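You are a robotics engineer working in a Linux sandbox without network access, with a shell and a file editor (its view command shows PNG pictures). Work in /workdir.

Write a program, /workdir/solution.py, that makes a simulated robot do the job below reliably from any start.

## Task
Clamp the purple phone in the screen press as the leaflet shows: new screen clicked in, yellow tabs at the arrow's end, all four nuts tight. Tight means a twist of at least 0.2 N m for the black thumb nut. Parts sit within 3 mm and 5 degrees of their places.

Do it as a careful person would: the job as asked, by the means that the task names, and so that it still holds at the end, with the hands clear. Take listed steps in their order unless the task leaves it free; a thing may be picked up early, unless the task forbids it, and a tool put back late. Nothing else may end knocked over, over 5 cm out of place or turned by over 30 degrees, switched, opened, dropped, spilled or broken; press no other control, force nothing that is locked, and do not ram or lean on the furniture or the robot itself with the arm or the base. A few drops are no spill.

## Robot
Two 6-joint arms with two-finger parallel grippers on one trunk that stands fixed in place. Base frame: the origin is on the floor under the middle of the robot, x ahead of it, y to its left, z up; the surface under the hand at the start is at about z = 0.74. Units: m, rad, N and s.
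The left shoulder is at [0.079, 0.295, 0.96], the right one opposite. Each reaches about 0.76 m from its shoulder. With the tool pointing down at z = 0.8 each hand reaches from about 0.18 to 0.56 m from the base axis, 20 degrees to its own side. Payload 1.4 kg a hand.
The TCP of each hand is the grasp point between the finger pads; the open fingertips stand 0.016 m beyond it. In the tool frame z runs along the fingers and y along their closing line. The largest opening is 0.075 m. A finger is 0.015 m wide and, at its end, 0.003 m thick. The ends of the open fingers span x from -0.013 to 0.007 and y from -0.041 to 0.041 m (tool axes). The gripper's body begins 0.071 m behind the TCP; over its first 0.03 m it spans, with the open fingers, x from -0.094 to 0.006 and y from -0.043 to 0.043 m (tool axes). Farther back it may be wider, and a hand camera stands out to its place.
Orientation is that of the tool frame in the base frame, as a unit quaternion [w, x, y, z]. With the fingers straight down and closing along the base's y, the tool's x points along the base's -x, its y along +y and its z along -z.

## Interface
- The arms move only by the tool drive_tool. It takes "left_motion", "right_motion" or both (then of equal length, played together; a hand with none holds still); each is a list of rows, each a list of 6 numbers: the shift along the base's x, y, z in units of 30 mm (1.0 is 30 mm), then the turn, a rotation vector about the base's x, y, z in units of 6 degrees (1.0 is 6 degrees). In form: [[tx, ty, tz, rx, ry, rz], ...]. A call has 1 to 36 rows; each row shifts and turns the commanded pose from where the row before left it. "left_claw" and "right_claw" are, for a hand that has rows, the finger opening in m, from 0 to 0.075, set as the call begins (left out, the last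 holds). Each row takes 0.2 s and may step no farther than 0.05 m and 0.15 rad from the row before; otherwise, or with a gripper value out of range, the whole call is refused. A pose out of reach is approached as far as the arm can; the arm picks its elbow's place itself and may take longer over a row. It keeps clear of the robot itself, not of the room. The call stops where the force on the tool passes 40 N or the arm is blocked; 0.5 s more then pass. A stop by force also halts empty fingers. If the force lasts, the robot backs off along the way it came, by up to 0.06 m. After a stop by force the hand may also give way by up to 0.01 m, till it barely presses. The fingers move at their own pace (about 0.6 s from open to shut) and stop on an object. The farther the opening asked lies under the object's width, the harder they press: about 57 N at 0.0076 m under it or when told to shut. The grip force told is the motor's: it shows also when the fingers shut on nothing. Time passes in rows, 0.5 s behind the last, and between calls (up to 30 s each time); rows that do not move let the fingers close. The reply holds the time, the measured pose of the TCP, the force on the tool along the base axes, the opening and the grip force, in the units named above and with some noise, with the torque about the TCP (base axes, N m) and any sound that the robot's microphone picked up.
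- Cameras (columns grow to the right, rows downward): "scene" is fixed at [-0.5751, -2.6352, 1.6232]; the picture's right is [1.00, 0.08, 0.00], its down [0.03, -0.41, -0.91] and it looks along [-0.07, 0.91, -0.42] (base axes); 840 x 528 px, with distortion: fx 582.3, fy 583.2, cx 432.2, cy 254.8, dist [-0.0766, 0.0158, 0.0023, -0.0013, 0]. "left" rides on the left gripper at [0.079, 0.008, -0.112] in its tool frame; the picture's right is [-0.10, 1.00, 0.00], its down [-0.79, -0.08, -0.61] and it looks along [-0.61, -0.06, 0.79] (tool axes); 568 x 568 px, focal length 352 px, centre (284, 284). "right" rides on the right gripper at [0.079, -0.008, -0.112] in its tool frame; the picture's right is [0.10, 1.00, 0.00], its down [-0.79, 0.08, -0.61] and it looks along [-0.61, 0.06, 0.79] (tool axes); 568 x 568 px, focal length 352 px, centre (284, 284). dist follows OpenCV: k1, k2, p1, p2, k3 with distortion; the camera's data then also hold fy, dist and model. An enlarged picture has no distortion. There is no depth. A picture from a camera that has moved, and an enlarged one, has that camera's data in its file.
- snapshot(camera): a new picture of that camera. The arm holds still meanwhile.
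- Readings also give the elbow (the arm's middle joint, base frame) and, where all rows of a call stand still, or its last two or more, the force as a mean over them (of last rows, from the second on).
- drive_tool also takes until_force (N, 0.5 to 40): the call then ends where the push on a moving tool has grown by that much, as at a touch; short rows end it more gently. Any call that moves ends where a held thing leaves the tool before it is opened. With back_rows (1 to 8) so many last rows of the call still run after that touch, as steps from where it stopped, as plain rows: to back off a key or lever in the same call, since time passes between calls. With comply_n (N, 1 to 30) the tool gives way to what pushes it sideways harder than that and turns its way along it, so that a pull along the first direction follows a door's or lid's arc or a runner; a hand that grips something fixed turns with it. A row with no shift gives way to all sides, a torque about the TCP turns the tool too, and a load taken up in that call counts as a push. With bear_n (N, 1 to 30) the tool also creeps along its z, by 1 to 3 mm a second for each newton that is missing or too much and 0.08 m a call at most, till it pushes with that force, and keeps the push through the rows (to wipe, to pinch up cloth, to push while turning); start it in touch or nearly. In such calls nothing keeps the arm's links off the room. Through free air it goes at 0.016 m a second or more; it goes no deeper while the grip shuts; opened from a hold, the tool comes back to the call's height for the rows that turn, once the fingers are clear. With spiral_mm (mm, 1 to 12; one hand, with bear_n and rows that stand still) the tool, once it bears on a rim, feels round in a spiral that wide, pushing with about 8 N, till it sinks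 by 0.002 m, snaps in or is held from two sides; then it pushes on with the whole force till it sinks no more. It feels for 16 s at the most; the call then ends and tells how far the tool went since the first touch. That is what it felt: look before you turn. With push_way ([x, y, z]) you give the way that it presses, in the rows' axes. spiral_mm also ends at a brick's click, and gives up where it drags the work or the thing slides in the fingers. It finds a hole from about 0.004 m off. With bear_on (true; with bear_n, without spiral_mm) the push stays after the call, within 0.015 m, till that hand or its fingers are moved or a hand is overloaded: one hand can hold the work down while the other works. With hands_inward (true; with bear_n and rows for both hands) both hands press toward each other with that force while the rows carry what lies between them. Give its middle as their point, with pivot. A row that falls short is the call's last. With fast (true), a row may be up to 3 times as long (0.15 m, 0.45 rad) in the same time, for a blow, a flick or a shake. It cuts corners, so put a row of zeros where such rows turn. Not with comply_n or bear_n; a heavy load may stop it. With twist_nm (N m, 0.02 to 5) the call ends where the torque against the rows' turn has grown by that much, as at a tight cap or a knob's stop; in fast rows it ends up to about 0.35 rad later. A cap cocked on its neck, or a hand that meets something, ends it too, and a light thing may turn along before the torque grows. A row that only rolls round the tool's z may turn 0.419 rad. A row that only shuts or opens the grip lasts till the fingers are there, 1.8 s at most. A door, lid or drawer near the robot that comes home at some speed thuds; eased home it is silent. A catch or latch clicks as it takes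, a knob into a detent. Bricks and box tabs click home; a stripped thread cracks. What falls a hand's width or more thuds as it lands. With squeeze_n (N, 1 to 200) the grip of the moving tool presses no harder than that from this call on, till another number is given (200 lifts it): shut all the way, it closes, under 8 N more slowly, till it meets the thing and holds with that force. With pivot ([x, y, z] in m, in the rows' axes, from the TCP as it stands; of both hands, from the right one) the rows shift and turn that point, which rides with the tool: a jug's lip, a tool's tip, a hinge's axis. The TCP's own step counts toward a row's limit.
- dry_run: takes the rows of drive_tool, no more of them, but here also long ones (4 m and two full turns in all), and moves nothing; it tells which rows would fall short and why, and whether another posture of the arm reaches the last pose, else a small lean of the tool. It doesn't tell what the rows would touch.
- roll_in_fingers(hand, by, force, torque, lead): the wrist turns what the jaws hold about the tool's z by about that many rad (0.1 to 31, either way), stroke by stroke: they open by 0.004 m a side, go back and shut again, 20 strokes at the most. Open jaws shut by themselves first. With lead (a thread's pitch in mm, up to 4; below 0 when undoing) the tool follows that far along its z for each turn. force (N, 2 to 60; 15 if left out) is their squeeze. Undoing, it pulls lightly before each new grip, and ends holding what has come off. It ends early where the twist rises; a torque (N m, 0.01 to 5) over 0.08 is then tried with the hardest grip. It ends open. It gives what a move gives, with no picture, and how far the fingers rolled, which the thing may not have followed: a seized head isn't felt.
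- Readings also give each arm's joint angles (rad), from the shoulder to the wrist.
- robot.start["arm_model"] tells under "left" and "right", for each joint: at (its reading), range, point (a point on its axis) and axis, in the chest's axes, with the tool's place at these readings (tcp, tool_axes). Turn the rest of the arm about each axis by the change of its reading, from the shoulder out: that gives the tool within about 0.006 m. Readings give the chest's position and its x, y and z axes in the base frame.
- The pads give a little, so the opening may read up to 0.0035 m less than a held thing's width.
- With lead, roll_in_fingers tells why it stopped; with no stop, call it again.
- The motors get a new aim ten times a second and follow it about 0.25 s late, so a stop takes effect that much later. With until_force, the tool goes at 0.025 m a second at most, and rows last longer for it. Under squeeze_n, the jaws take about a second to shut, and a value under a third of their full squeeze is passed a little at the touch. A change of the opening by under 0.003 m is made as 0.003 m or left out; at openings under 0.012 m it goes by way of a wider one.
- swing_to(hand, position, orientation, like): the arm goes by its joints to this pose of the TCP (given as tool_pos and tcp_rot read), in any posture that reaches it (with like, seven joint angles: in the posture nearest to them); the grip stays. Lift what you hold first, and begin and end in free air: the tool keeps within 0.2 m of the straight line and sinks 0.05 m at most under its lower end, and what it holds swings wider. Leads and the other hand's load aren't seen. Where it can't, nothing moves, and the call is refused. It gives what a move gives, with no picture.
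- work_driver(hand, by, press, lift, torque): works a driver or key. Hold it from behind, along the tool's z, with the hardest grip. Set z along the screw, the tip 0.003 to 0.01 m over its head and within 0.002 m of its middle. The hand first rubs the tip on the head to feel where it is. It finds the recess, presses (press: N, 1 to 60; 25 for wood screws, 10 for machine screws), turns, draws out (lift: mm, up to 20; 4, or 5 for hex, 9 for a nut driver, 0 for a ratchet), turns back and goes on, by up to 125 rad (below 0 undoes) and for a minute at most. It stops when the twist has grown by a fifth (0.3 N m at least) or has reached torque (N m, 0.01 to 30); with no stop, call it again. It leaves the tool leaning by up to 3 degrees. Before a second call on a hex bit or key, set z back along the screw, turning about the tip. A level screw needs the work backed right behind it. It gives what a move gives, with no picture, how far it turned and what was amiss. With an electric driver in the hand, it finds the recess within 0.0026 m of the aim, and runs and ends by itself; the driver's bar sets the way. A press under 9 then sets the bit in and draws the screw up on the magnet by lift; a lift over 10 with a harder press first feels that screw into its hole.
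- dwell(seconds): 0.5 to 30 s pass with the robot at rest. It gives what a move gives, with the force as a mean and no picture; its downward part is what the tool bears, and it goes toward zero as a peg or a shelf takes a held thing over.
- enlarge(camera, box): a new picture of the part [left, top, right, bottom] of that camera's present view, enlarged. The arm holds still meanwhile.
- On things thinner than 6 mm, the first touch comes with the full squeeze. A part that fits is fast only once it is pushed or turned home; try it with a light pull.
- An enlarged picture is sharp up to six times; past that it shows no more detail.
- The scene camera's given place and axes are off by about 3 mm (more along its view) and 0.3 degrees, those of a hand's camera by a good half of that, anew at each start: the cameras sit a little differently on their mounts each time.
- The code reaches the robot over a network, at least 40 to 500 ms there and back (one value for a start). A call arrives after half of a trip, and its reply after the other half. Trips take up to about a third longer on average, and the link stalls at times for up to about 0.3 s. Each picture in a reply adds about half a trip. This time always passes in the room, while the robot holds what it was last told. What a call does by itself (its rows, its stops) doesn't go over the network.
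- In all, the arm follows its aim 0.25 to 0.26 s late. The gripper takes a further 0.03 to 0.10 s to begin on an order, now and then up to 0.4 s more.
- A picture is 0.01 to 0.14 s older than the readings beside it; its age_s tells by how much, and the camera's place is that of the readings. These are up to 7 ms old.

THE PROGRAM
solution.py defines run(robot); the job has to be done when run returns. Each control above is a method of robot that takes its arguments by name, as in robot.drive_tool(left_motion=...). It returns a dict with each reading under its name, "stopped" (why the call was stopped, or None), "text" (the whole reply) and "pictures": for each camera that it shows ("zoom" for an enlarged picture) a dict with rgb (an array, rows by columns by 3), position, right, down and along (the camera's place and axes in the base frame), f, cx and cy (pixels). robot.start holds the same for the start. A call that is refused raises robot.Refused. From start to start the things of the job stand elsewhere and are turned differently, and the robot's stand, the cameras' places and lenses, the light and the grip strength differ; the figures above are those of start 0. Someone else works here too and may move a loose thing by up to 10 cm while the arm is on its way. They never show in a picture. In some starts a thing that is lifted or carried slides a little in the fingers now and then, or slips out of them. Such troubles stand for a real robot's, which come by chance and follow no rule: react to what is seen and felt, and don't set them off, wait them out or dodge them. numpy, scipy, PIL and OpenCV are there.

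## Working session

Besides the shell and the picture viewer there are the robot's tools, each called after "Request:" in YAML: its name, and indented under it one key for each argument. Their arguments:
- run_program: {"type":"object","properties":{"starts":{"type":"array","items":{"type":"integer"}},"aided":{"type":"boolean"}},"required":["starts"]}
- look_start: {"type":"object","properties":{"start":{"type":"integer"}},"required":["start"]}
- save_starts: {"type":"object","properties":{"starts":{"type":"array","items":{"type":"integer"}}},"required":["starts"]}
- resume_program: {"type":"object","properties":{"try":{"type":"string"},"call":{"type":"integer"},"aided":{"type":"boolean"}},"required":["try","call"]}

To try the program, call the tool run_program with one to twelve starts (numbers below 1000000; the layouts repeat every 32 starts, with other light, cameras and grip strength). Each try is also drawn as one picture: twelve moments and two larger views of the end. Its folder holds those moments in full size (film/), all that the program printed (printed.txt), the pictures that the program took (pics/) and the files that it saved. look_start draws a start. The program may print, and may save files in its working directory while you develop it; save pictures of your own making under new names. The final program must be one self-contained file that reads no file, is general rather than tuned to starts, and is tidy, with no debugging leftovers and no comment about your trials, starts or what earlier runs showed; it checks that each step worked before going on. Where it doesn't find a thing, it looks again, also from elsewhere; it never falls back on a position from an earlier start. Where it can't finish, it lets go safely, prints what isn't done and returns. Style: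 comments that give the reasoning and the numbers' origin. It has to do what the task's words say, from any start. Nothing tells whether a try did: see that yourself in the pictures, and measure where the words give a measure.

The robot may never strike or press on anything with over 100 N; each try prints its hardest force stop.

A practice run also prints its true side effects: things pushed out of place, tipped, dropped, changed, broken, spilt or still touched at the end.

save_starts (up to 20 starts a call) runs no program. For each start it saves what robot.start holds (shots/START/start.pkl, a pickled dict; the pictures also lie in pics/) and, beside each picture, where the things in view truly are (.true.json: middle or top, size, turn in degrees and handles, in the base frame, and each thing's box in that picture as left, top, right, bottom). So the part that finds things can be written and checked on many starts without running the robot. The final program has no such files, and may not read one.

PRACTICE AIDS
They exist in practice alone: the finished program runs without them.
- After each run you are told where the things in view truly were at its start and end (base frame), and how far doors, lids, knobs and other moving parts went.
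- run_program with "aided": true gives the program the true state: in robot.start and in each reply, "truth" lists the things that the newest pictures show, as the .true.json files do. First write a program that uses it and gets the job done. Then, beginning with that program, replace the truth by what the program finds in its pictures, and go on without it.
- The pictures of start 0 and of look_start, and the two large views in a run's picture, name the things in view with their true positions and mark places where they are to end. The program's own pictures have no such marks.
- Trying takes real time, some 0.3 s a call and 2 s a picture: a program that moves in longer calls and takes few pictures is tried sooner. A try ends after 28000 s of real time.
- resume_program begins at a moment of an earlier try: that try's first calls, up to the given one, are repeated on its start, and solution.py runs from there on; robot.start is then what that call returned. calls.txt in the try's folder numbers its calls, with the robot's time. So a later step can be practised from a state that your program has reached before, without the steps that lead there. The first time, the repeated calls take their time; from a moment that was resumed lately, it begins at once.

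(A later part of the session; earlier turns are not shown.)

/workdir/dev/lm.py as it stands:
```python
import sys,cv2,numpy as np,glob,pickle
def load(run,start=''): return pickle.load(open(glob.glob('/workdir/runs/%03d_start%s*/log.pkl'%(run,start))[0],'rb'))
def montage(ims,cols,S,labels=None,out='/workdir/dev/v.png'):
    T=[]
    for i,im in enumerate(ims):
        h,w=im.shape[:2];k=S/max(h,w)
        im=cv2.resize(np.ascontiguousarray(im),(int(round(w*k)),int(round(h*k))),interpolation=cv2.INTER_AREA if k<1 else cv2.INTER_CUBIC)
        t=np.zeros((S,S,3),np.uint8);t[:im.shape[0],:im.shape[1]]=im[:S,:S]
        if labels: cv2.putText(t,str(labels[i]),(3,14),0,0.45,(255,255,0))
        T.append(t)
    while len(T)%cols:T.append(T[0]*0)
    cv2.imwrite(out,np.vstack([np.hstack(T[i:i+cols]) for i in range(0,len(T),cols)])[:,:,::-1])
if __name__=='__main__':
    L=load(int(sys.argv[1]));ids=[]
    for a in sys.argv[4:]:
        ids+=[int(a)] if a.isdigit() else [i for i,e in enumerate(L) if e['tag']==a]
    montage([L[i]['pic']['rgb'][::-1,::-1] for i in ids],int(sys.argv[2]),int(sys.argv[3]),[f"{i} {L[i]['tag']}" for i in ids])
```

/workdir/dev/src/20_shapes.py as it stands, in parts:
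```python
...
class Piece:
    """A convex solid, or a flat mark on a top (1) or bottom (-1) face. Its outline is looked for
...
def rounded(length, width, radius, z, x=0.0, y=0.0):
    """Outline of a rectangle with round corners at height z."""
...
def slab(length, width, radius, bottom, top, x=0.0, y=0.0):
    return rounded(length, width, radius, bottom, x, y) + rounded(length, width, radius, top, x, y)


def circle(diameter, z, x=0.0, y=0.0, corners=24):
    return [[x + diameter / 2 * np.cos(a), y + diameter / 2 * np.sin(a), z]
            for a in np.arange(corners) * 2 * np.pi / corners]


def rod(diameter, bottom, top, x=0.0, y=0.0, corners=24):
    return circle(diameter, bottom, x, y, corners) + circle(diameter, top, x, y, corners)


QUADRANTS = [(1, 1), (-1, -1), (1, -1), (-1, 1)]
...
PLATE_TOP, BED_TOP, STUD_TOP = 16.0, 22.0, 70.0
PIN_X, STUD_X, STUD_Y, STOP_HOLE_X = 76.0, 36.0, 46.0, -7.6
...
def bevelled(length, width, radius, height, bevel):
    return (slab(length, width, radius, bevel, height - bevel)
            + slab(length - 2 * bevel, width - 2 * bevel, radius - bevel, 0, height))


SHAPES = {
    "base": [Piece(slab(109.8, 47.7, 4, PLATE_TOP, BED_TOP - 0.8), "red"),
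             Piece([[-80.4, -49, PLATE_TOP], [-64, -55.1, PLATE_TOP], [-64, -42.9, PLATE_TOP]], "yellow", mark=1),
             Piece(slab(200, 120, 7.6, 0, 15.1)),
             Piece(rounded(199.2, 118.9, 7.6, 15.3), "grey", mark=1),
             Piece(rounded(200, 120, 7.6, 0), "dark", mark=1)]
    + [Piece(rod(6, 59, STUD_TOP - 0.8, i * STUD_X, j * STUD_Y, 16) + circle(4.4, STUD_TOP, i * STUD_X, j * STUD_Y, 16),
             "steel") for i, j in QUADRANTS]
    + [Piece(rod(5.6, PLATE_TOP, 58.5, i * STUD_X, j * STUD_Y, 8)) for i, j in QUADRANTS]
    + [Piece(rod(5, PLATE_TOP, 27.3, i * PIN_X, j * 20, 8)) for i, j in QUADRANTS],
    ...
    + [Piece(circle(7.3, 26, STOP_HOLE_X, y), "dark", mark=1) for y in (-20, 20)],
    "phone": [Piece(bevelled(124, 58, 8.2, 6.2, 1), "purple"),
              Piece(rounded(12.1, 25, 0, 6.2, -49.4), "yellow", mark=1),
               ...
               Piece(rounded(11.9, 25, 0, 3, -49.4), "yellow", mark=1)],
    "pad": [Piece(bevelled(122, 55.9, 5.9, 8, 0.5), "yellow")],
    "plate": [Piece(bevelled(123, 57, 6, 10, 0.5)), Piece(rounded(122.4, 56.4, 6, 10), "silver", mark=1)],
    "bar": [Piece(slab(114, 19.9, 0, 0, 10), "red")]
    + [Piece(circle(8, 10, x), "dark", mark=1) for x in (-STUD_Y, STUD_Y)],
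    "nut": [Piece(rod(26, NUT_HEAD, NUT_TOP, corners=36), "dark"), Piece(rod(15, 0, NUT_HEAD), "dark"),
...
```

```bash
cd /workdir/dev/src; cat 70_hands.py; cd ..; cat dbg.py d2.py d3.py
```

```text
# ---------------------------------------------------------------- looking, taking and putting down

PARKED = {hand: shift(0.27, 0.43 * side, 0.98) @ pointing(0.4 * side, 0.1) for hand, side in SIDE.items()}
# Points that the survey looks at: depth behind the table's near edge, y, and a turn of the hand in degrees.
# The right hand begins where it sees the base, which ties its errors to those of the left one.
SURVEY = {"left": [(0.15, 0.47, -10), (0.27, 0.44, 0), (0.24, 0.26, 0), (0.22, 0.10, 15), (0.11, 0.15, 0), (0.13, 0.32, 30)],
          "right": [(0.22, 0.10, -10), (0.28, -0.05, -15), (0.26, -0.21, 0), (0.12, -0.24, 0), (0.11, -0.02, -20),
                    (0.19, -0.10, 25)]}
COUNTS = {"base": 1, "stop": 2, "phone": 1, "screen": 1, "pad": 1, "plate": 1, "bar": 2, "nut": 4}
# How far a thing may lie from where it was gripped (tool axes), and from where it was let go.
HOLD_SIGMA = np.r_[np.array([2.5, 1.0, 2.0]) * MM, np.array([1.5, 4, 1.5]) * DEG]
LET_GO = np.r_[np.array([2.5, 2.5, 2.0]) * MM, np.array([2, 2, 3]) * DEG]
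CREEP = np.r_[np.array([0.3, 0.3, 0.02]) * MM, np.array([0.01, 0.01, 0.15]) * DEG]
TAKE_SPARE, PUT_SPARE = 0.014, 0.007   # how much wider than a thing the jaws stand


class Lost(Trouble):
    """A thing is not where the map has it."""

    def __init__(self, body):
        super().__init__(f"lost sight of the {body.kind}")
        self.body = body


def misfit(body, pose):
    """How far the body's corners are, at most, beside and above their places at this pose."""
    if body.kind == "nut":
        points = np.array([[0, 0, 0], [0, 0, 0.006]])
    else:
        points = np.vstack([piece.points for piece in body.pieces])
    error = apply(body.pose, points) - apply(pose, points)
    return np.hypot(error[:, 0], error[:, 1]).max(), error[:, 2].max()


class Workshop:
    """Both arms and the map: finds things, and carries them from one pose to another."""

    def __init__(self, robot):
        self.robot, self.world, self.free = robot, World(), FreeSpace()
        self.arms = {hand: Arm(robot, hand, self.world) for hand in SIDE}
        self.parked = set()
        self.sightings = {}
        self.edge = np.mean([near_edge(arm.view_of(robot.start["pictures"][hand])) for hand, arm in self.arms.items()])

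    # -- moving about

    def obstacles(self, without=None):
        """All solids on the map. The leaflet leans back from at least 25 mm behind the farthest thing before it."""
        bodies = [body for body in self.world.bodies if body is not without]
        out = [solid for body in bodies for solid in solids(body.pieces, body.pose)]
        for base in self.world.of_kind("base"):
            before = [solid[3][0] for body in self.world.bodies for solid in solids(body.pieces, body.pose)
                      if abs(body.pose[1, 3] - base.pose[1, 3]) < 0.3]
            out += solids(SHAPES["leaflet"], shift(max(before) + 0.025, base.pose[1, 3], TABLE))
        return out

    def use(self, hand):
        """Hand the table to one arm; the other waits aside."""
        for other, arm in self.arms.items():
            if other != hand and other not in self.parked:
                self.travel(arm, PARKED[other])
                self.parked.add(other)
        self.parked.discard(hand)
        return self.arms[hand]

    def lifted_clear(self, arm, pose, obstacles, opening):
        """How far a pose has to be raised for the hand and its load to pass 18 mm clear of everything."""
        for height in np.arange(0, 0.2, 0.008):
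            moving = solids(hand_shape(opening), raised(pose, height))
            if arm.held:
                moving += solids(arm.held.pieces, raised(pose, height) @ arm.in_hand)
            if min(solid[2][2] for solid in moving) > TABLE + 0.035 and gap(moving, obstacles, 0.018) >= 0.018:
                break
        return height

    def travel(self, arm, pose, opening=None):
        """Up, across by the joints (which keeps them in range) and down. A load is carried low, so that
        it comes to no harm if it slips."""
        obstacles, start = self.obstacles(arm.held), arm.truly(arm.aim)
        width = round(max(arm.width, opening or 0), 3)
        first, last = arm.joints_for(start), arm.joints_for(pose)
        count = int(max(np.max(np.abs(last - first) / [0.06, 0.06, 0.08, 0.11, 0.11, 0.11]), 2)) + 1
        path = [arm.truly(forward(arm.hand, first + (last - first) * k / count)) for k in range(count + 1)]
        floor = np.array([step[2, 3] + self.lifted_clear(arm, step, obstacles, width) for step in path])
        # The arm lags and cuts corners, so each height also holds for the steps beside it.
        floor = np.max([floor, np.r_[floor[1:], floor[-1]], np.r_[floor[0], floor[:-1]]], axis=0)
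        path = [arm.within_reach(raised(step, z - step[2, 3])) for step, z in zip(path, floor)]
        if path[0][2, 3] > start[2, 3] + 0.012:
            arm.require(arm.glide(path[0], 0.015))
        aims = [forward(arm.hand, arm.joints_for(step)) for step in path[1:]]
        arm.require(arm.drive(aims, opening))
        if norm(between(path[-1], pose)) > 0.002:
            arm.require(arm.glide(pose, 0.012))

    def viewpoint(self, arm, point, distance=0.24, turn=0.0):
        """A pose from which the point shows in the clear part of the picture, above the fingers."""
        heading = np.arctan2(*(point - swivel_axis(arm.hand))[1::-1]) + turn
        eye = arm.mount @ shift(0, -0.3 * distance, 0.95 * distance)
        tried = [shift(*point) @ pointing(heading, pitch * DEG) @ shift(*-eye[:3, 3])
                 for pitch in (0, 5, -5, 10, -10, 15, 20, 25, 30)]
        return next((pose for pose in tried if arm.room_at(pose) > 0.06), max(tried, key=arm.room_at))

    def nearer(self, point):
        return self.use(min(SIDE, key=lambda hand: norm(point - swivel_axis(hand))))

    # -- the survey

    def calibrate_mount(self, arm):
        """The fingertips are where the tool frame says, so their picture tells where the camera sits."""
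        steps = []
        for opening, radius in ((0.03, 0.035), (OPEN, 0.055)):
            arm.grip(opening, rows=4)
            view = arm.look(apply(arm.tool, [0, 0, 0.005]), radius)
            fingers = Body("fingers", view.tool, view.fingers)
            fit(view, [fingers], spread(np.full(3, 2 * MM), np.full(3, 0.1 * DEG), FIXED), reaches=(16, 10, 5, 3))
            if fingers.merit > 0:
                steps.append(between(np.eye(4), inv(fingers.pose) @ view.tool))
        if steps:
            arm.mount = moved(np.eye(4), np.mean(steps, axis=0)) @ arm.mount
        return len(steps) == 2

    def survey_pictures(self, jitter=0.0):
        """Pictures of the whole table, each with the arm's reply at the time."""
        shots = []
        for hand, postures in SURVEY.items():
            arm = self.use(hand)
            for depth, y, turn in postures:
                point = np.array([self.edge + depth + jitter / 20, y, TABLE])
                self.travel(arm, self.viewpoint(arm, point, 0.35, turn * DEG + jitter), OPEN)
                view = arm.look()
                shots.append((arm, arm.reply, view))
                if not arm.calibrated and light_behind_fingers(view):
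                    arm.calibrated = self.calibrate_mount(arm)
            if not arm.calibrated:
                arm.calibrated = self.calibrate_mount(arm)
        return shots

    def replay(self, shots):
        """Go through stored pictures as if the arms stood there again."""
        for arm, reply, view in shots:
            present, arm.reply = arm.reply, reply
            self.world.forget(arm, 0.0)
            view.tool, view.mount = arm.tool, arm.mount
            yield arm, view
            arm.reply = present
            self.world.forget(arm, 0.0)

    def map_things(self, shots, kinds):
        """Enter things of these kinds. Where there are too many, those seen most often are kept."""
        for stage in (SINGLE + ("bar", "stop"), ("plate", "nut")):
            for arm, view in self.replay(shots):
                self.free.add(view)
                seen = []
                for group in (SINGLE, ("bar", "stop", "plate")):
                    seen += register(self.world, arm, view, [kind for kind in group if kind in stage and kind in kinds])
                if "nut" in stage and "nut" in kinds:
                    seen += register_nuts(self.world, view)
                for body in seen:
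                    self.sightings[body] = self.sightings.get(body, 0) + body.support
        for kind in kinds:
            ranked = sorted(self.world.of_kind(kind), key=lambda body: -self.sightings.get(body, 0))
            for rank, body in enumerate(ranked):
                if rank >= COUNTS[kind] or body not in self.sightings:
                    self.world.bodies.remove(body)

    def missing(self):
        return [kind for kind, count in COUNTS.items() if len(self.world.of_kind(kind)) < count]

    def survey(self):
        shots = self.survey_pictures()
        # A first pass takes out the degrees by which the arms are off; the map is made in a second.
        for arm, view in self.replay(shots):
            register(self.world, arm, view, SINGLE)
        self.world.bodies.clear()
        for arm in self.arms.values():
            self.world.enter(arm, ERROR_SIGMA)
        self.map_things(shots, COUNTS)

    def search(self, kinds):
        """Look for missing things again, each time from other places."""
        for jitter in (0.35, -0.35, 0.7):
            if any(kind in self.missing() for kind in kinds):
                self.map_things(self.survey_pictures(jitter), self.missing())
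        lost = [kind for kind in kinds if kind in self.missing()]
        if lost:
            raise Trouble("cannot find: " + ", ".join(lost))

    # -- single pictures

    def check_hold(self, arm, view):
        """Measure how the held thing lies in the fingers."""
        body, axes = arm.held, np.kron(np.eye(2), view.tool[:3, :3])
        covariance = spread(np.zeros(6), FIXED)
        covariance[:6, :6] = axes @ spread(HOLD_SIGMA) @ axes.T
        for widen, reaches in ((1, (8, 4, 2.5)), (9, (30, 16, 8, 4, 2.5))):
            body.pose = view.tool @ arm.in_hand
            fit(view, [body], covariance * widen, self.world.bodies, np.array(reaches) * max(1, view.f / 600))
            if body.merit > 0.1:
                arm.in_hand = inv(view.tool) @ body.pose
                return True
        body.pose = view.tool @ arm.in_hand
        return False

    def glance(self, arm, near=0.25):
        """Take a picture and fit what lies round the hand; gives the picture and what was found."""
        view = arm.look()
        if arm.held and not self.check_hold(arm, view):
            arm.held.support = 0.0
        bodies = [body for body in self.world.bodies if body is not arm.held and body.kind != "nut"
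                  and norm((body.pose - view.tool)[:2, 3]) < near]
        for body in bodies:
            self.world.blur(body, CREEP)
        return view, self.world.observe(arm, view, bodies)

    def sight_nut(self, arm, nut):
        """See in an enlarged picture how a nut lies."""
        centre = apply(nut.pose, [0, 0, 0.01])
        view = arm.look(centre, 0.04)
        spots = [(norm((place - centre)[:2]), patch) for place, patch in dark_spots(view)]
        fitted = [fit_nut(view, patch, [body for body in self.world.bodies if body is not nut])
                  for distance, patch in spots if distance < 0.025]
        best = max(fitted, key=lambda body: body.merit, default=None)
        if best is None or best.merit < 0:
            return False
        # The nut is round, so its frame is kept turned as it was.
        change = between(best.pose, nut.pose)[3:] @ best.pose[:3, 2]
        nut.pose, nut.support = best.pose @ rot_z(change), best.support
        return True

    def sight(self, arm, body, doubt):
        """Find a body where the map has it, give or take doubt (m)."""
        self.world.blur(body, np.r_[doubt, doubt, 0, 0, 0, doubt * 15])
        view, found = self.glance(arm)
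        return self.sight_nut(arm, body) if body.kind == "nut" else body in found

    # -- planning a carry

    def plan(self, body, start, targets, lift, hands=SIDE, limit=np.inf):
        """The cheapest (cost, arm, grasp, index of the target) that serves at the start and at a target."""
        obstacles, best, known = self.obstacles(body), (limit, None, None, None), {}

        def cost(arm, pose, opening, height):
            key = (arm.hand, opening, np.rint(pose * 2e3).astype(int).tobytes())
            if key not in known:
                known[key] = strain(arm, pose, opening, height, obstacles)
            return known[key]

        for grasp in grasps(Body(body.kind, start)):
            for arm in (self.arms[hand] for hand in hands):
                if grasp.cost >= best[0]:
                    return best
                taking = grasp.cost + cost(arm, start @ grasp.pose, grasp.opening(TAKE_SPARE), 0.02)
                for index, target in enumerate(targets if taking < best[0] else []):
                    total = taking + cost(arm, target @ grasp.pose, grasp.opening(PUT_SPARE), lift)
                    if total < best[0]:
                        best = (total, arm, grasp, index)
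        return best

    # -- taking and putting down

    def take(self, arm, body, grasp):
        """Pick a body up. False, with nothing touched, if it doesn't lie as the plan had it."""
        planned, opening = body.pose, grasp.opening(TAKE_SPARE)
        top = max(solid[3][2] for solid in solids(body.pieces, body.pose))
        above = top + 0.006 - apply(planned @ grasp.pose, [0, 0, FINGERTIP * MM])[2]
        self.travel(arm, arm.within_reach(raised(planned @ grasp.pose, above + 0.035)), opening)
        for doubt, height in ((0.004, above), (0.001, 0.0)):
            if not self.sight(arm, body, doubt):
                raise Lost(body)
            change = between(planned, body.pose)
            if norm(change[:3]) > 0.012 or norm(change[3:]) > 12 * DEG:
                return False
            arm.settle(raised(body.pose @ grasp.pose, height))
        arm.grip(0.0, GRIPS[body.kind][0], rows=1)
        if abs(arm.width - grasp.width + 0.0015) > 0.004:
            self.let_go(arm, opening)
            raise Lost(body)
        # The jaws have centred the thing and turned it square to themselves.
        lying = inv(arm.tool) @ body.pose
        arm.held, arm.in_hand = body, shift(*(lying - inv(grasp.pose))[:3, 3] * [1, 0, 1]) @ inv(grasp.pose)
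        arm.require(arm.glide(raised(arm.truly(arm.aim), 0.02), 0.005))
        return True

    def let_go(self, arm, opening, lift=0.03):
        body, arm.held = arm.held, None
        arm.grip(opening, rows=3)
        arm.aim = arm.reading
        arm.glide(arm.within_reach(raised(arm.tool, lift)), 0.006)
        if body:
            self.world.enter(body, LET_GO)

    def align(self, arm, goal, within):
        """Bring the held thing to goal(), going by pictures of it and of what lies under it."""
        for _ in range(4):
            arm.settle(goal() @ inv(arm.in_hand))
            self.glance(arm)
            if misfit(arm.held, goal())[0] < within:
                break

    def put(self, arm, target, entries, within):
        """Lower the held thing to target(), lining it up at each of these heights over it."""
        body = arm.held
        self.travel(arm, arm.within_reach(raised(target() @ inv(arm.in_hand), entries[0] + 0.015)))
        self.glance(arm)
        for _ in range(3):
            for entry in entries:
                self.align(arm, lambda: raised(target(), entry), within)
            arm.drive(arm.shaken(arm.line(raised(target(), -0.001) @ inv(arm.in_hand), 0.003)))
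            self.glance(arm)
            if misfit(body, target())[1] < 0.0045:
                return True
            arm.glide(raised(arm.tool, entries[0]), 0.005)
        return False


# ---- development hooks
import pickle, time, traceback
np.set_printoptions(precision=1, suppress=True, linewidth=200)
LOG = []
VERBOSE = []
def say(*a):
    VERBOSE.append(' '.join(str(x) for x in a))
def six(d): return np.r_[d[:3] / MM, d[3:] / DEG]
_look = Arm.look
def look(self, at=None, radius=None):
    v = _look(self, at, radius)
    import sys
    f = sys._getframe(1)
    LOG.append(dict(tag=f.f_code.co_name + '<' + f.f_back.f_code.co_name, hand=self.hand, t=self.reply['time_s'], call=NCALL[0],
                    reply={k: x for k, x in self.reply.items() if k not in ('pictures', 'arm_model', 'truth')},
                    png=cv2.imencode('.jpg', np.rint(v.rgb / np.float32(self.gain)).astype(np.uint8), [1, 97, cv2.IMWRITE_JPEG_SAMPLING_FACTOR, 0x111111])[1], gain=self.gain.copy(), f=v.f, c=v.centre + .5, tool=v.tool.copy(), mount=self.mount.copy(),
                    width=self.width, held=self.held and self.world.bodies.index(self.held), bodies=[(b.kind, b.pose.copy()) for b in self.world.bodies]))
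    say(f'  [pic {len(LOG) - 1} call {NCALL[0]} t {self.reply["time_s"]:.0f} {LOG[-1]["tag"]}]')
    return v
Arm.look = look
NCALL = [0]
class Spy:
    def __init__(s, r): s.r = r; s.start = r.start; s.Refused = r.Refused
    def __getattr__(s, n):
        def f(**k):
            NCALL[0] += 1
            out = getattr(s.r, n)(**k)
            if out.get('stopped') or 'short by' in out['text'] or out.get('sound') or 'heard' in out['text']:
                say('  call', NCALL[0], n, 'stopped', out.get('stopped'), [l for l in out['text'].split('\n') if 'short' in l or 'sound' in l or 'heard' in l])
            return out
        return f
_drive = Arm.drive
def finish():
    pickle.dump(LOG, open('log.pkl', 'wb'))
    open('v.txt', 'w').write('\n'.join(VERBOSE) + '\n')
_glance = Workshop.glance
def glance(self, arm, *a, **k):
    t = arm.tool; h = arm.in_hand
    view, found = _glance(self, arm, *a, **k)
    LOG[-1].update(tool=view.tool.copy(), bodies=[(b.kind, b.pose.copy()) for b in self.world.bodies])
    say('   tool', six(between(t, arm.tool)), ' '.join(f'{b.kind}:{b.support:.2f}' for b in found),
        *(('held', f'{arm.held.support:.2f}', six(between(h, arm.in_hand))) if arm.held else ()))
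    return view, found
Workshop.glance = glance
def trace(cls, name, after=None):
    orig = getattr(cls, name)
    def f(self, *a, **k):
        r = orig(self, *a, **k)
        if after: after(self, r, *a, **k)
        return r
    setattr(cls, name, f)
def force(a): return np.array(a.reply[a.hand + '_force'])
trace(Arm, 'settle', lambda s, r, pose, *a, **k: say('  settle', s.hand, six(between(pose, s.tool)), 'F', force(s)))
trace(Arm, 'grip', lambda s, r, o, *a, **k: say('  grip', s.hand, o, '->', s.width, s.reply[s.hand + '_finger_force'], 'F', force(s)))
trace(Workshop, 'sight_nut', lambda s, r, arm, n: say('  nut', r, n.pose[:3, 3] / MM, round(tilt_of(n.pose) / DEG), round(n.support, 2)))
_misfit = misfit
def misfit(body, pose):
    r = _misfit(body, pose); say('   misfit', body.kind, np.array(r) / MM, six(between(pose, body.pose))); return r
def describe(g):
    R = g.pose[:3, :3]
    return f'yaw {np.arctan2(-R[0,1],R[1,1])/DEG:.0f} pitch {np.arctan2(-R[2,0],-R[2,2])/DEG:.0f} lean {np.arcsin(R[2,1])/DEG:.0f} tip {apply(g.pose,[0,0,.016])/MM}'
def save(w, name):
    rb = w.robot; w.robot = None
    for a in w.arms.values(): a.robot = None; a.reply = {k: v for k, v in a.reply.items() if k != 'pictures'}
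    st = dict(arms={h: {k: v for k, v in a.__dict__.items() if k not in ('world', 'held')} for h, a in w.arms.items()},
              held={h: a.held and w.world.bodies.index(a.held) for h, a in w.arms.items()},
              bodies=[(b.kind, b.pose, w.world.slots[b]) for b in w.world.bodies], slots={h: w.world.slots[a] for h, a in w.arms.items()},
              cov=w.world.covariance, bare=w.free.bare, parked=w.parked, edge=w.edge, call=NCALL[0],
              seats={w.world.bodies.index(b): p for b, p in getattr(w, 'seats', {}).items()},
              pics={h: {k: (np.zeros((568, 1, 1), np.uint8) if k == 'rgb' else v) for k, v in p.items()} for h, p in rb.start['pictures'].items() if h in SIDE})
    pickle.dump(st, open(name + '.state', 'wb')); w.robot = rb
    for a in w.arms.values(): a.robot = rb
    say('== saved', name, 'at call', NCALL[0])
def restore(cls, robot, blob):
    import base64, zlib
    st = pickle.loads(zlib.decompress(base64.b64decode(blob)))
    w = cls.__new__(cls); w.robot = robot; w.world = World(); w.free = FreeSpace(); w.free.bare = st['bare']
    w.parked = st['parked']; w.edge = st['edge']; w.sightings = {}; w.arms = {}; w.world.covariance = st['cov']; NCALL[0] = st['call']
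    robot.start = dict(robot.start); robot.start['pictures'] = st['pics']
    for k, p, s in st['bodies']:
        b = Body(k, p); w.world.bodies.append(b); w.world.slots[b] = s; w.sightings[b] = 1
    w.seats = {w.world.bodies[i]: p for i, p in st['seats'].items()}
    for h, d in st['arms'].items():
        a = Arm.__new__(Arm); a.__dict__.update(d); a.robot = robot; a.world = w.world; w.world.slots[a] = st['slots'][h]
        a.held = None if st['held'][h] is None else w.world.bodies[st['held'][h]]; w.arms[h] = a
    return w
def run(robot):
    w=Workshop(Spy(robot))
    try:
        w.survey();say(w.missing());save(w,'survey')
        base=w.world.of_kind('base')[0]
        def do(body,seats,entries,within):
            c,arm,g,i=w.plan(body,body.pose,[base.pose@s for s in seats],entries[0])
            say('plan',body.kind,c,arm.hand,describe(g),i)
            w.use(arm.hand)
            say('take',w.take(arm,body,g))
            say('put',w.put(arm,lambda:base.pose@seats[i],entries,within))
            w.let_go(arm,g.opening(PUT_SPARE),0.04)
            w.glance(arm);misfit(body,base.pose@seats[i])
            return i
        seats=[flat(-s*(PIN_X+STOP_HOLE_X)*MM,0,PLATE_TOP*MM,(s<0)*np.pi) for s in (1,-1)]
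        for b in w.world.of_kind('stop'): seats.pop(do(b,seats,[0.015],0.0007))
        save(w,'stops')
        do(w.world.of_kind('phone')[0],[shift(z=BED_TOP*MM)],[0.025],0.001)
        save(w,'phone')
    except Exception: traceback.print_exc()
    finish()
def run(robot):
    w=restore(Workshop,Spy(robot),BLOB)
    try:
        base=w.world.of_kind('base')[0];phone=w.world.of_kind('phone')[0]
        phone.pose=levelled(phone.pose,BED_TOP);w.world.enter(phone,np.r_[.001,.001,.0003,.002,.002,.01])
        def do(body,on,seats,entries,within):
            c,arm,g,i=w.plan(body,body.pose,[on.pose@s for s in seats],entries[0])
            say('plan',body.kind,c,arm.hand,describe(g),i)
            w.use(arm.hand)
            say('take',w.take(arm,body,g))
            say('put',w.put(arm,lambda:on.pose@seats[i],entries,within))
            w.let_go(arm,g.opening(PUT_SPARE),0.04)
            w.glance(arm);misfit(body,on.pose@seats[i])
            return arm,g
        screen=w.world.of_kind('screen')[0]
        arm,g=do(screen,phone,[shift(z=0.009)],[0.016,0.004],0.0006)
        arm.look(apply(screen.pose,[-.04,0,0]),.04)
        save(w,'screen')
        arm.grip(0,200,rows=3)
        P=phone.pose@shift(0,0,.0092)@pointing(0)@shift(z=-.016)
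        arm.settle(raised(P,.003));w.glance(arm)
        for n in (5,10,15,20,25):
            arm.drive([arm.aim]*8,bear_n=n);say(n,six(between(P,arm.tool)),force(arm),arm.reply['text'][-330:].replace('\n','|'))
            w.glance(arm);misfit(screen,phone.pose@shift(z=.0062))
        arm.aim=arm.reading;arm.glide(raised(P,.04),.005);arm.grip(.06,rows=3);w.glance(arm);misfit(screen,phone.pose@shift(z=.0062))
        arm.look(apply(screen.pose,[-.04,0,0]),.04)
        save(w,'clicked')
    except Exception: traceback.print_exc()
    finish()
```

```bash
cd /workdir; ls runs runs/015_start0 runs/016*; ls pics | head -30; cat dev/show.py dev/env.py dev/kin.py; cat start0/pics/000_scene.true.json 2>/dev/null | head -50; ls shots/0 shots/0/pics
```

```text
runs:
003_start0
004_start0
005_start0
006_start0
007_start0
008_start0
009_start15
009_start6
010_start15
011_start15
012_start15
013_start0
013_start1
013_start13
013_start14
013_start16
013_start2
013_start29
013_start3
013_start30
013_start5
013_start6
013_start8
014_start29
014_start8
015_start0
016_start0
017_start10

runs/015_start0:
calls.txt
film
film.png
log.pkl
phone.state
pics
printed.txt
solution.py
stops.state
survey.state
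v.txt

runs/016_start0:
calls.txt
clicked.state
film
film.png
log.pkl
pics
printed.txt
screen.state
solution.py
v.txt
# show.py run start cols size ids...   (id 'a-b' range; prefix c: crop centre)
from env import *
import os
def getview(e):
    rgb=cv2.imdecode(e['png'],1)
    return View(dict(rgb=rgb,f=e['f'],cx=e['c'][0],cy=e['c'][1]),e['tool'].copy(),e['mount'],hand_shape(round(e['width']+(0.001 if e['held'] is not None else 0),4)),e['gain'])
def getbodies(e): return [Body(k,p.copy()) for k,p in e['bodies']]
if __name__=='__main__':
    L=load(int(sys.argv[1]),int(sys.argv[2]));ids=[]
    for a in sys.argv[5:]:
        if '-' in a[1:]: x,y=a.split('-');ids+=range(int(x),int(y)+1)
        else: ids.append(int(a))
    ims=[]
    for i in ids:
        v=getview(L[i]);B=[] if os.environ.get('RAW') else getbodies(L[i]);im=draw(v,B,k=1)
        if os.environ.get('CROP'): x0,y0,x1,y1=map(int,os.environ['CROP'].split(','));im=draw(v,B,k=2)[2*y0:2*y1,2*x0:2*x1]
        ims.append(im)
    montage(ims,int(sys.argv[3]),int(sys.argv[4]),[f"{i} {L[i]['tag'][:22]}" for i in ids])
import sys,glob,pickle,json,time;sys.path.insert(0,'/workdir/dev')
for f in sorted(glob.glob('/workdir/dev/src/*.py')): exec(compile(open(f).read(),f,'exec'))
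from lm import montage
from kin import things
np.set_printoptions(precision=2,suppress=True,linewidth=180)
NAMES={'screen press base':'base','purple phone':'phone','new black screen':'screen','yellow cushion pad':'pad','pressure plate':'plate','red clamp bar':'bar','blue end stop':'stop','black thumb nut':'nut'}
def load(run,s): return pickle.load(open('/workdir/runs/%03d_start%d/log.pkl'%(run,s),'rb'))
class Fake:
    def __init__(s,n): s.start=pickle.load(open(f'/workdir/shots/{n}/start.pkl','rb'))
def mkview(a,e):
    a.reply=e['reply']
    return View(dict(rgb=e['rgb'],f=e['f'],cx=e['c'][0],cy=e['c'][1]),a.tool,a.mount,hand_shape(round(a.width,4)),a.gain)
def draw(v,bodies,scene=(),k=1):
    im=np.clip(v.rgb,0,255).astype(np.uint8);im=cv2.resize(im,None,fx=k,fy=k,interpolation=cv2.INTER_CUBIC)
    for b in bodies:
        P,N,O=outline(v,b,list(bodies)+list(scene))
        if not len(P): continue
        uv=v.project(apply(b.pose,P))
        for u in uv: cv2.circle(im,tuple(((u+.5)*k*8-4).astype(int)),8,(255,0,255),-1,cv2.LINE_AA,3)
    return im
import numpy as np, json, pickle
from scipy.spatial.transform import Rotation as Rot
DOWN=np.diag([-1.,1,-1])
def rx(a): c,s=np.cos(a),np.sin(a); return np.array([[1,0,0],[0,c,-s],[0,s,c]])
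def ry(a): c,s=np.cos(a),np.sin(a); return np.array([[c,0,s],[0,1,0],[-s,0,c]])
def rz(a): c,s=np.cos(a),np.sin(a); return np.array([[c,-s,0],[s,c,0],[0,0,1]])
LO=np.array([-2.583,-1.536,0.24,-1.536,0.035,-2.059]);HI=np.array([3.019,2.059,3.054,1.536,3.107,2.059])
def ik(h,p,R):
    sg=1 if h=='left' else -1
    W=p-0.044*R[:,0]-0.1663*R[:,2]-np.array([0.06,0.3*sg,0.96])
    az=np.arctan2(W[1],W[0]); M=rz(-az)@R
    th=np.arctan2(M[0,2],M[2,2])%(2*np.pi); a=-np.arcsin(M[1,2]); b=np.arctan2(M[1,0],M[1,1])
    r=np.hypot(W[0],W[1])-0.02-0.074*np.sin(th); z=W[2]-0.074*np.cos(th)
    d=np.hypot(r,z); l1=0.264;l2=np.hypot(0.06,0.245)
    c=(d*d-l1*l1-l2*l2)/(2*l1*l2); e=np.arccos(np.clip(c,-1,1))
    q1=np.arctan2(r,z)-np.arctan2(l2*np.sin(e),l1+l2*np.cos(e)); q3=e+np.arctan2(0.06,0.245)
    q=np.array([-sg*az,q1,q3,th-q1-q3,np.pi/2-sg*a,-sg*b])
    return q,l1+l2-d
def margin(h,p,R):
    q,sl=ik(h,p,R)
    return min(np.min(np.minimum(q-LO,HI-q)[[0,1,3,4,5]]),sl*5)
def things(s):
    T={}
    for c in ['scene','left','right']:
        for t in json.load(open(f'/workdir/shots/{s}/pics/000_{c}.true.json'))['things']: T[(t['name'],tuple(t['centre']))]=t
    return list(T.values())
if __name__=='__main__':
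    st=pickle.load(open('shots/0/start.pkl','rb'))
    for h in('left','right'):
        q=st[h+'_tcp_rot'];print(ik(h,np.array(st[h+'_tool_pos']),Rot.from_quat(q[1:]+q[:1]).as_matrix()),st[h+'_joint angles'])
    D=np.radians
    def best(h,p,yaws):
        # least sideways tilt (about tool x), with pitch up to 30
        for side in range(0,40,2):
            for pit in (0,10,-10,20,-20,30,-30):
                for sg in(1,-1):
                    for y in yaws:
                        if margin(h,p,rz(D(y))@ry(D(-pit))@rx(D(sg*side))@DOWN)>0.04: return f'{side}/{pit}'
        return 'X'
    for s in range(32):
        T=things(s);o=f'{s:2d} '
        for t in T:
            if t['name']=='screen press base':
                c=np.array(t['centre']);Rb=rz(D(t['yaw']))
                o+='place '+' '.join(best(h,np.r_[c[:2],0.775],[t['yaw'],t['yaw']+180]) for h in('left','right'))
                o+=' bar '+' '.join(best(h,np.r_[c[:2],0.80],[t['yaw']+90,t['yaw']-90]) for h in('left','right'))
                o+=' studs '
                for i,j in((1,1),(1,-1),(-1,1),(-1,-1)):
                    p=c+Rb@[0.035*i,0.047*j,0];p[2]=0.815
                    o+='%d '%max(sum(margin(h,p,rz(D(y))@DOWN)>0.02 for y in range(0,360,10))*10 for h in('left','right'))
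        for n in('purple phone','new black screen','yellow cushion pad','pressure plate','red clamp bar'):
            for t in T:
                if t['name']==n:
                    o+=f' {n.split()[-1]} '+','.join(best(h,np.r_[t['centre'][:2],0.765],[t['yaw'],t['yaw']+180]) for h in(('left',) if n[1]!='r' and n[0]!='r' else('left','right')))
        print(o)
shots/0:
pics
start.pkl

shots/0/pics:
000_left.json
000_left.png
000_left.true.json
000_right.json
000_right.png
000_right.true.json
000_scene.json
000_scene.png
000_scene.true.json
```

View /workdir/dev/layouts.png

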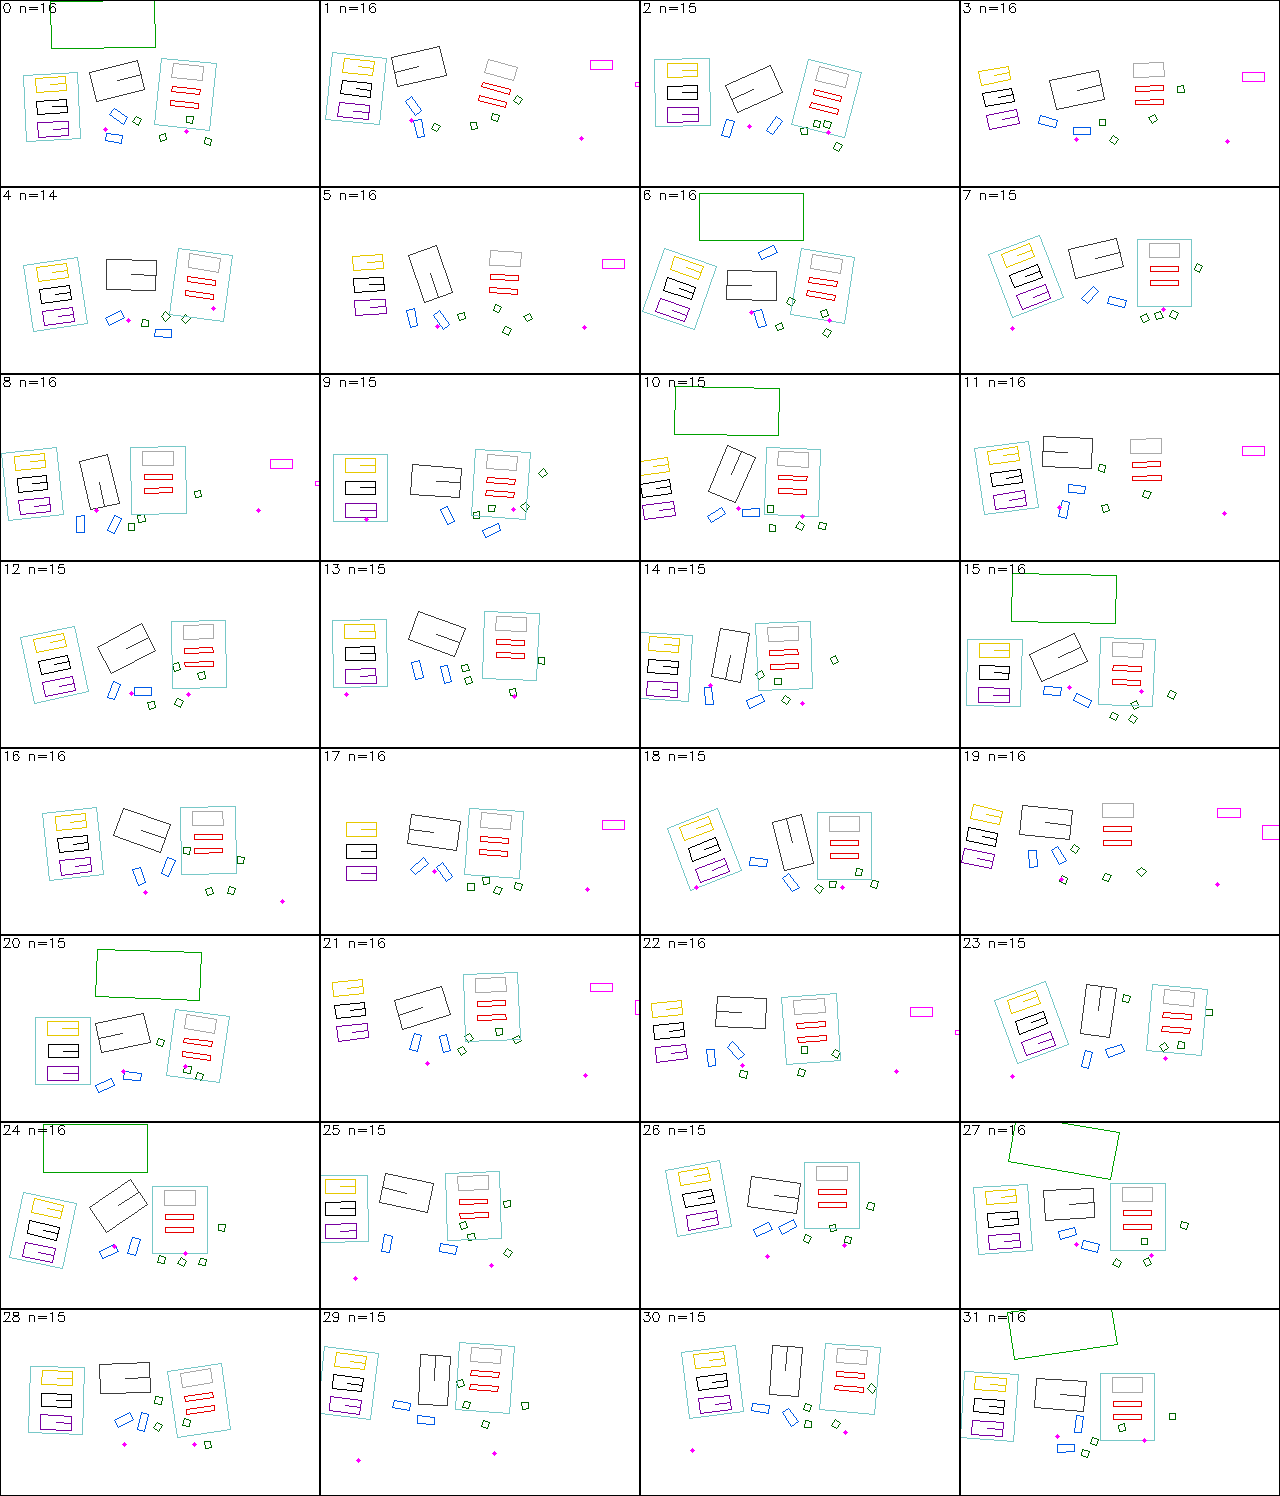

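```bash
cd /workdir/dev; python3 - <<'E'
import re
s=open('src/20_shapes.py').read()
old=s[s.index('SHAPES = {'):s.index('    + [Piece(rod(5.6')]
new='''SHAPES = {
    "base": [Piece(slab(109.6, 47.7, 4, PLATE_TOP, BED_TOP - 0.4), "red"),
             Piece([[-80.5, -49.2, PLATE_TOP], [-64.1, -55.4, PLATE_TOP], [-64.1, -43, PLATE_TOP]], "yellow", mark=1),
             Piece(slab(200, 120, 7.6, 0, 14.8)),
             Piece(rounded(199.4, 119.1, 7.5, 15), "grey", mark=1),
             Piece(rounded(200, 120, 7.6, 2.7), "dark", mark=1)]
    + [Piece(rod(5.9, 56.6, STUD_TOP - 1.7, i * STUD_X, j * STUD_Y, 16) + circle(4.2, STUD_TOP, i * STUD_X, j * STUD_Y, 16),
             "steel") for i, j in QUADRANTS]
'''
s=s.replace(old,new).replace('rod(5.6, PLATE_TOP, 58.5,','rod(5.6, PLATE_TOP, 56.2,')
old=s[s.index('    "phone": ['):s.index('    "pad": [')]
new='''    "phone": [Piece(bevelled(124, 58, 8.6, 7, 0.9), "purple"),
              Piece(rounded(12.2, 25.2, 0, 7, -49.4), "yellow", mark=1),
              Piece(rounded(114.3, 50, 0, 7), "unpurple", mark=1)]
    + [Piece(slab(108, 0.8, 0, 5, 8, 0, y), "purple") for y in (-28.7, 28.7)]
    + [Piece(slab(0.8, 42, 0, 5, 8, x, 0), "purple") for x in (-61.7, 61.7)],
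    "screen": [Piece(bevelled(120, 54.1, 6.2, 3, 0.8), "dark"),
               Piece(rounded(11.9, 25.2, 0, 2.9, -49.8), "yellow", mark=1)],
'''
s=s.replace(old,new).replace('slab(114, 19.9, 0, 0, 10)','slab(114, 19.8, 0, 0, 10)').replace('Piece(circle(8, 10, x), "dark"','Piece(circle(7.2, 10, x), "dark"')
open('src/20_shapes.py','w').write(s)
E
cat ../runs/016_start0/v.txt | head -50; python3 show.py 16 0 4 380 0-11
```

```text
plan screen 1.0850949192371127 left yaw -0 pitch -0 lean 0 tip [-5.  0. -1.] 0
  [pic 0 call 149 t 287 glance<glance]
   tool [ 0.6 -0.8 -0.2 -0.  -0.1 -0.1] screen:0.78 pad:1.00
  settle left [ 0.2  0.3 -0.3 -0.   0.1 -0.1] F [ 0.  -0.1  0.7]
  [pic 1 call 153 t 295 glance<glance]
   tool [-0.   0.1 -0.2  0.  -0.  -0. ] screen:0.83 pad:1.00
  settle left [-0.6 -0.1 -0.1  0.1 -0.1  0.1] F [ 2.7  0.6 -1.5]
  grip left 0.0 -> 0.0538 16.3 F [-0.1  0.1 -0.2]
take True
  [pic 2 call 161 t 312 glance<glance]
   tool [-0.5  1.   0.8  0.   0.  -0. ] phone:0.90 stop:0.82 base:0.93 held 0.91 [ 0.  -0.2 -0.3  0.3 -0.2  0.2]
  settle left [-0.3 -0.  -0.6  0.   0.1  0.1] F [ 4.9 -1.9 -1.1]
  [pic 3 call 164 t 317 glance<glance]
   tool [-0.1  0.1 -0.5  0.   0.1  0. ] stop:0.78 base:0.94 stop:0.98 held 0.79 [ 0.1  0.1 -0.2  0.1  0.  -0.1]
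   misfit screen [ 0.6 -0.6] [-0.4  0.2 -0.8  0.1  0.2  0.2]
  settle left [ 0.4 -0.3  0.4  0.1  0.1  0.1] F [ 3.3 -1.2 -0.5]
  [pic 4 call 166 t 320 glance<glance]
   tool [ 0.   0.4  0.4  0.  -0.   0. ] stop:0.69 base:0.92 stop:0.97 held 0.79 [-0.  -0.   0.   0.1  0.   0.1]
   misfit screen [0.4 1. ] [0.4 0.1 0.8 0.1 0.1 0. ]
  settle left [-0.2 -0.4 -0.2  0.1  0.1  0. ] F [ 3.5 -2.1 -1.4]
  [pic 5 call 168 t 323 glance<glance]
   tool [-0.   0.5 -0.2  0.   0.   0. ] phone:0.70 stop:0.85 base:0.93 stop:1.00 held 0.81 [-0.1  0.6 -2.1 -0.6 -2.3 -0.7]
   misfit screen [1.1 4.1] [ 0.1  0.2  1.7 -2.  -0.9  0.8]
  settle left [ 0.2 -0.3 -0.1  0.2  0.1 -0.1] F [ 7.3 -2.6  0.9]
  [pic 6 call 172 t 331 glance<glance]
   tool [-0.6  0.3 -0.   0.1  0.1 -0. ] phone:0.80 stop:0.69 base:0.91 stop:1.00 held 0.77 [ 0.3  0.7 -2.5 -0.4 -2.1 -0.5]
   misfit screen [1.2 4.4] [ 0.3  0.5  2.4 -1.7 -0.7  0.6]
  settle left [ 1.5 -0.7  1.5  0.2 -0.2 -0.2] F [1.1 0.5 4.8]
  [pic 7 call 176 t 339 glance<glance]
   tool [-1.   1.5  0.9  0.1  0.2  0.1] phone:0.78 stop:0.77 base:0.94 stop:0.99 held 0.72 [-0.1  0.   0.3  0.6 -2.7 -0.3]
   misfit screen [1.7 4.7] [ 0.5  0.9  2.1 -2.4  0.1  0.5]
  settle left [ 3.6 -1.3  1.6 -0.1 -0.9 -0.2] F [ 3.6 -2.3 11.2]
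  [pic 8 call 180 t 347 glance<glance]
   tool [-1.6  1.9  1.1  0.2  0.3  0.1] phone:0.67 stop:0.77 base:0.89 held 0.73 [ 0.  -0.1  0.4  1.  -1.8  0.3]
   misfit screen [1.6 4.4] [ 1.1  0.6  2.4 -1.8  0.  -0.3]
  [pic 9 call 182 t 350 glance<glance]
   tool [-0.   0.9  1.8  0.  -0.   0.1] phone:0.73 stop:0.81 base:0.84 held 0.67 [ 0.3 -0.4 -1.1  1.8 -0.8  0.7]
   misfit screen [2.2 9.3] [ 1.5  1.   8.  -1.   0.8 -0.3]
  settle left [-1.  -0.7  0.6  0.   0.2  0.1] F [ 8.2 -2.   2.6]
  [pic 10 call 187 t 360 glance<glance]
   tool [-0.3  1.  -0.5  0.   0.1  0.1] phone:0.73 stop:0.81 base:0.89 held 0.63 [-0.1  0.5  1.5 -0.  -1.9 -0.6]
   misfit screen [1.8 0.5] [-0.9  0.7 -1.5 -1.8 -0.2  0.7]
  settle left [ 0.2 -0.1 -0.1 -0.4 -0.7  0. ] F [ 8.3 -2.4  3.1]
  [pic 11 call 191 t 368 glance<glance]
   tool [-0.5  1.3  0.1  0.   0.1  0.1] stop:0.84 base:0.88 held 0.00 [0. 0. 0. 0. 0. 0.]
   misfit screen [1.4 0.7] [-0.3  1.2 -0.  -0.4 -0.6  0.2]
  call 193 drive_tool stopped None ['left hand out of reach, approached as far as the arm can: row 1 (row 1: joint 4 at its end (1 is at the shoulder); short by 0.004 m and 0.035 rad)']
  settle left [-0.7  1.  -0.8 -0.2 -0.9 -0. ] F [-4.   3.9  2.3]
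  [pic 12 call 194 t 372 glance<glance]
   tool [ 0.4  0.6  0.7 -0.  -0.1  0.1] stop:0.85 base:0.85 held 0.65 [-0.5 -0.6  2.3  0.8  2.4  0.8]
```

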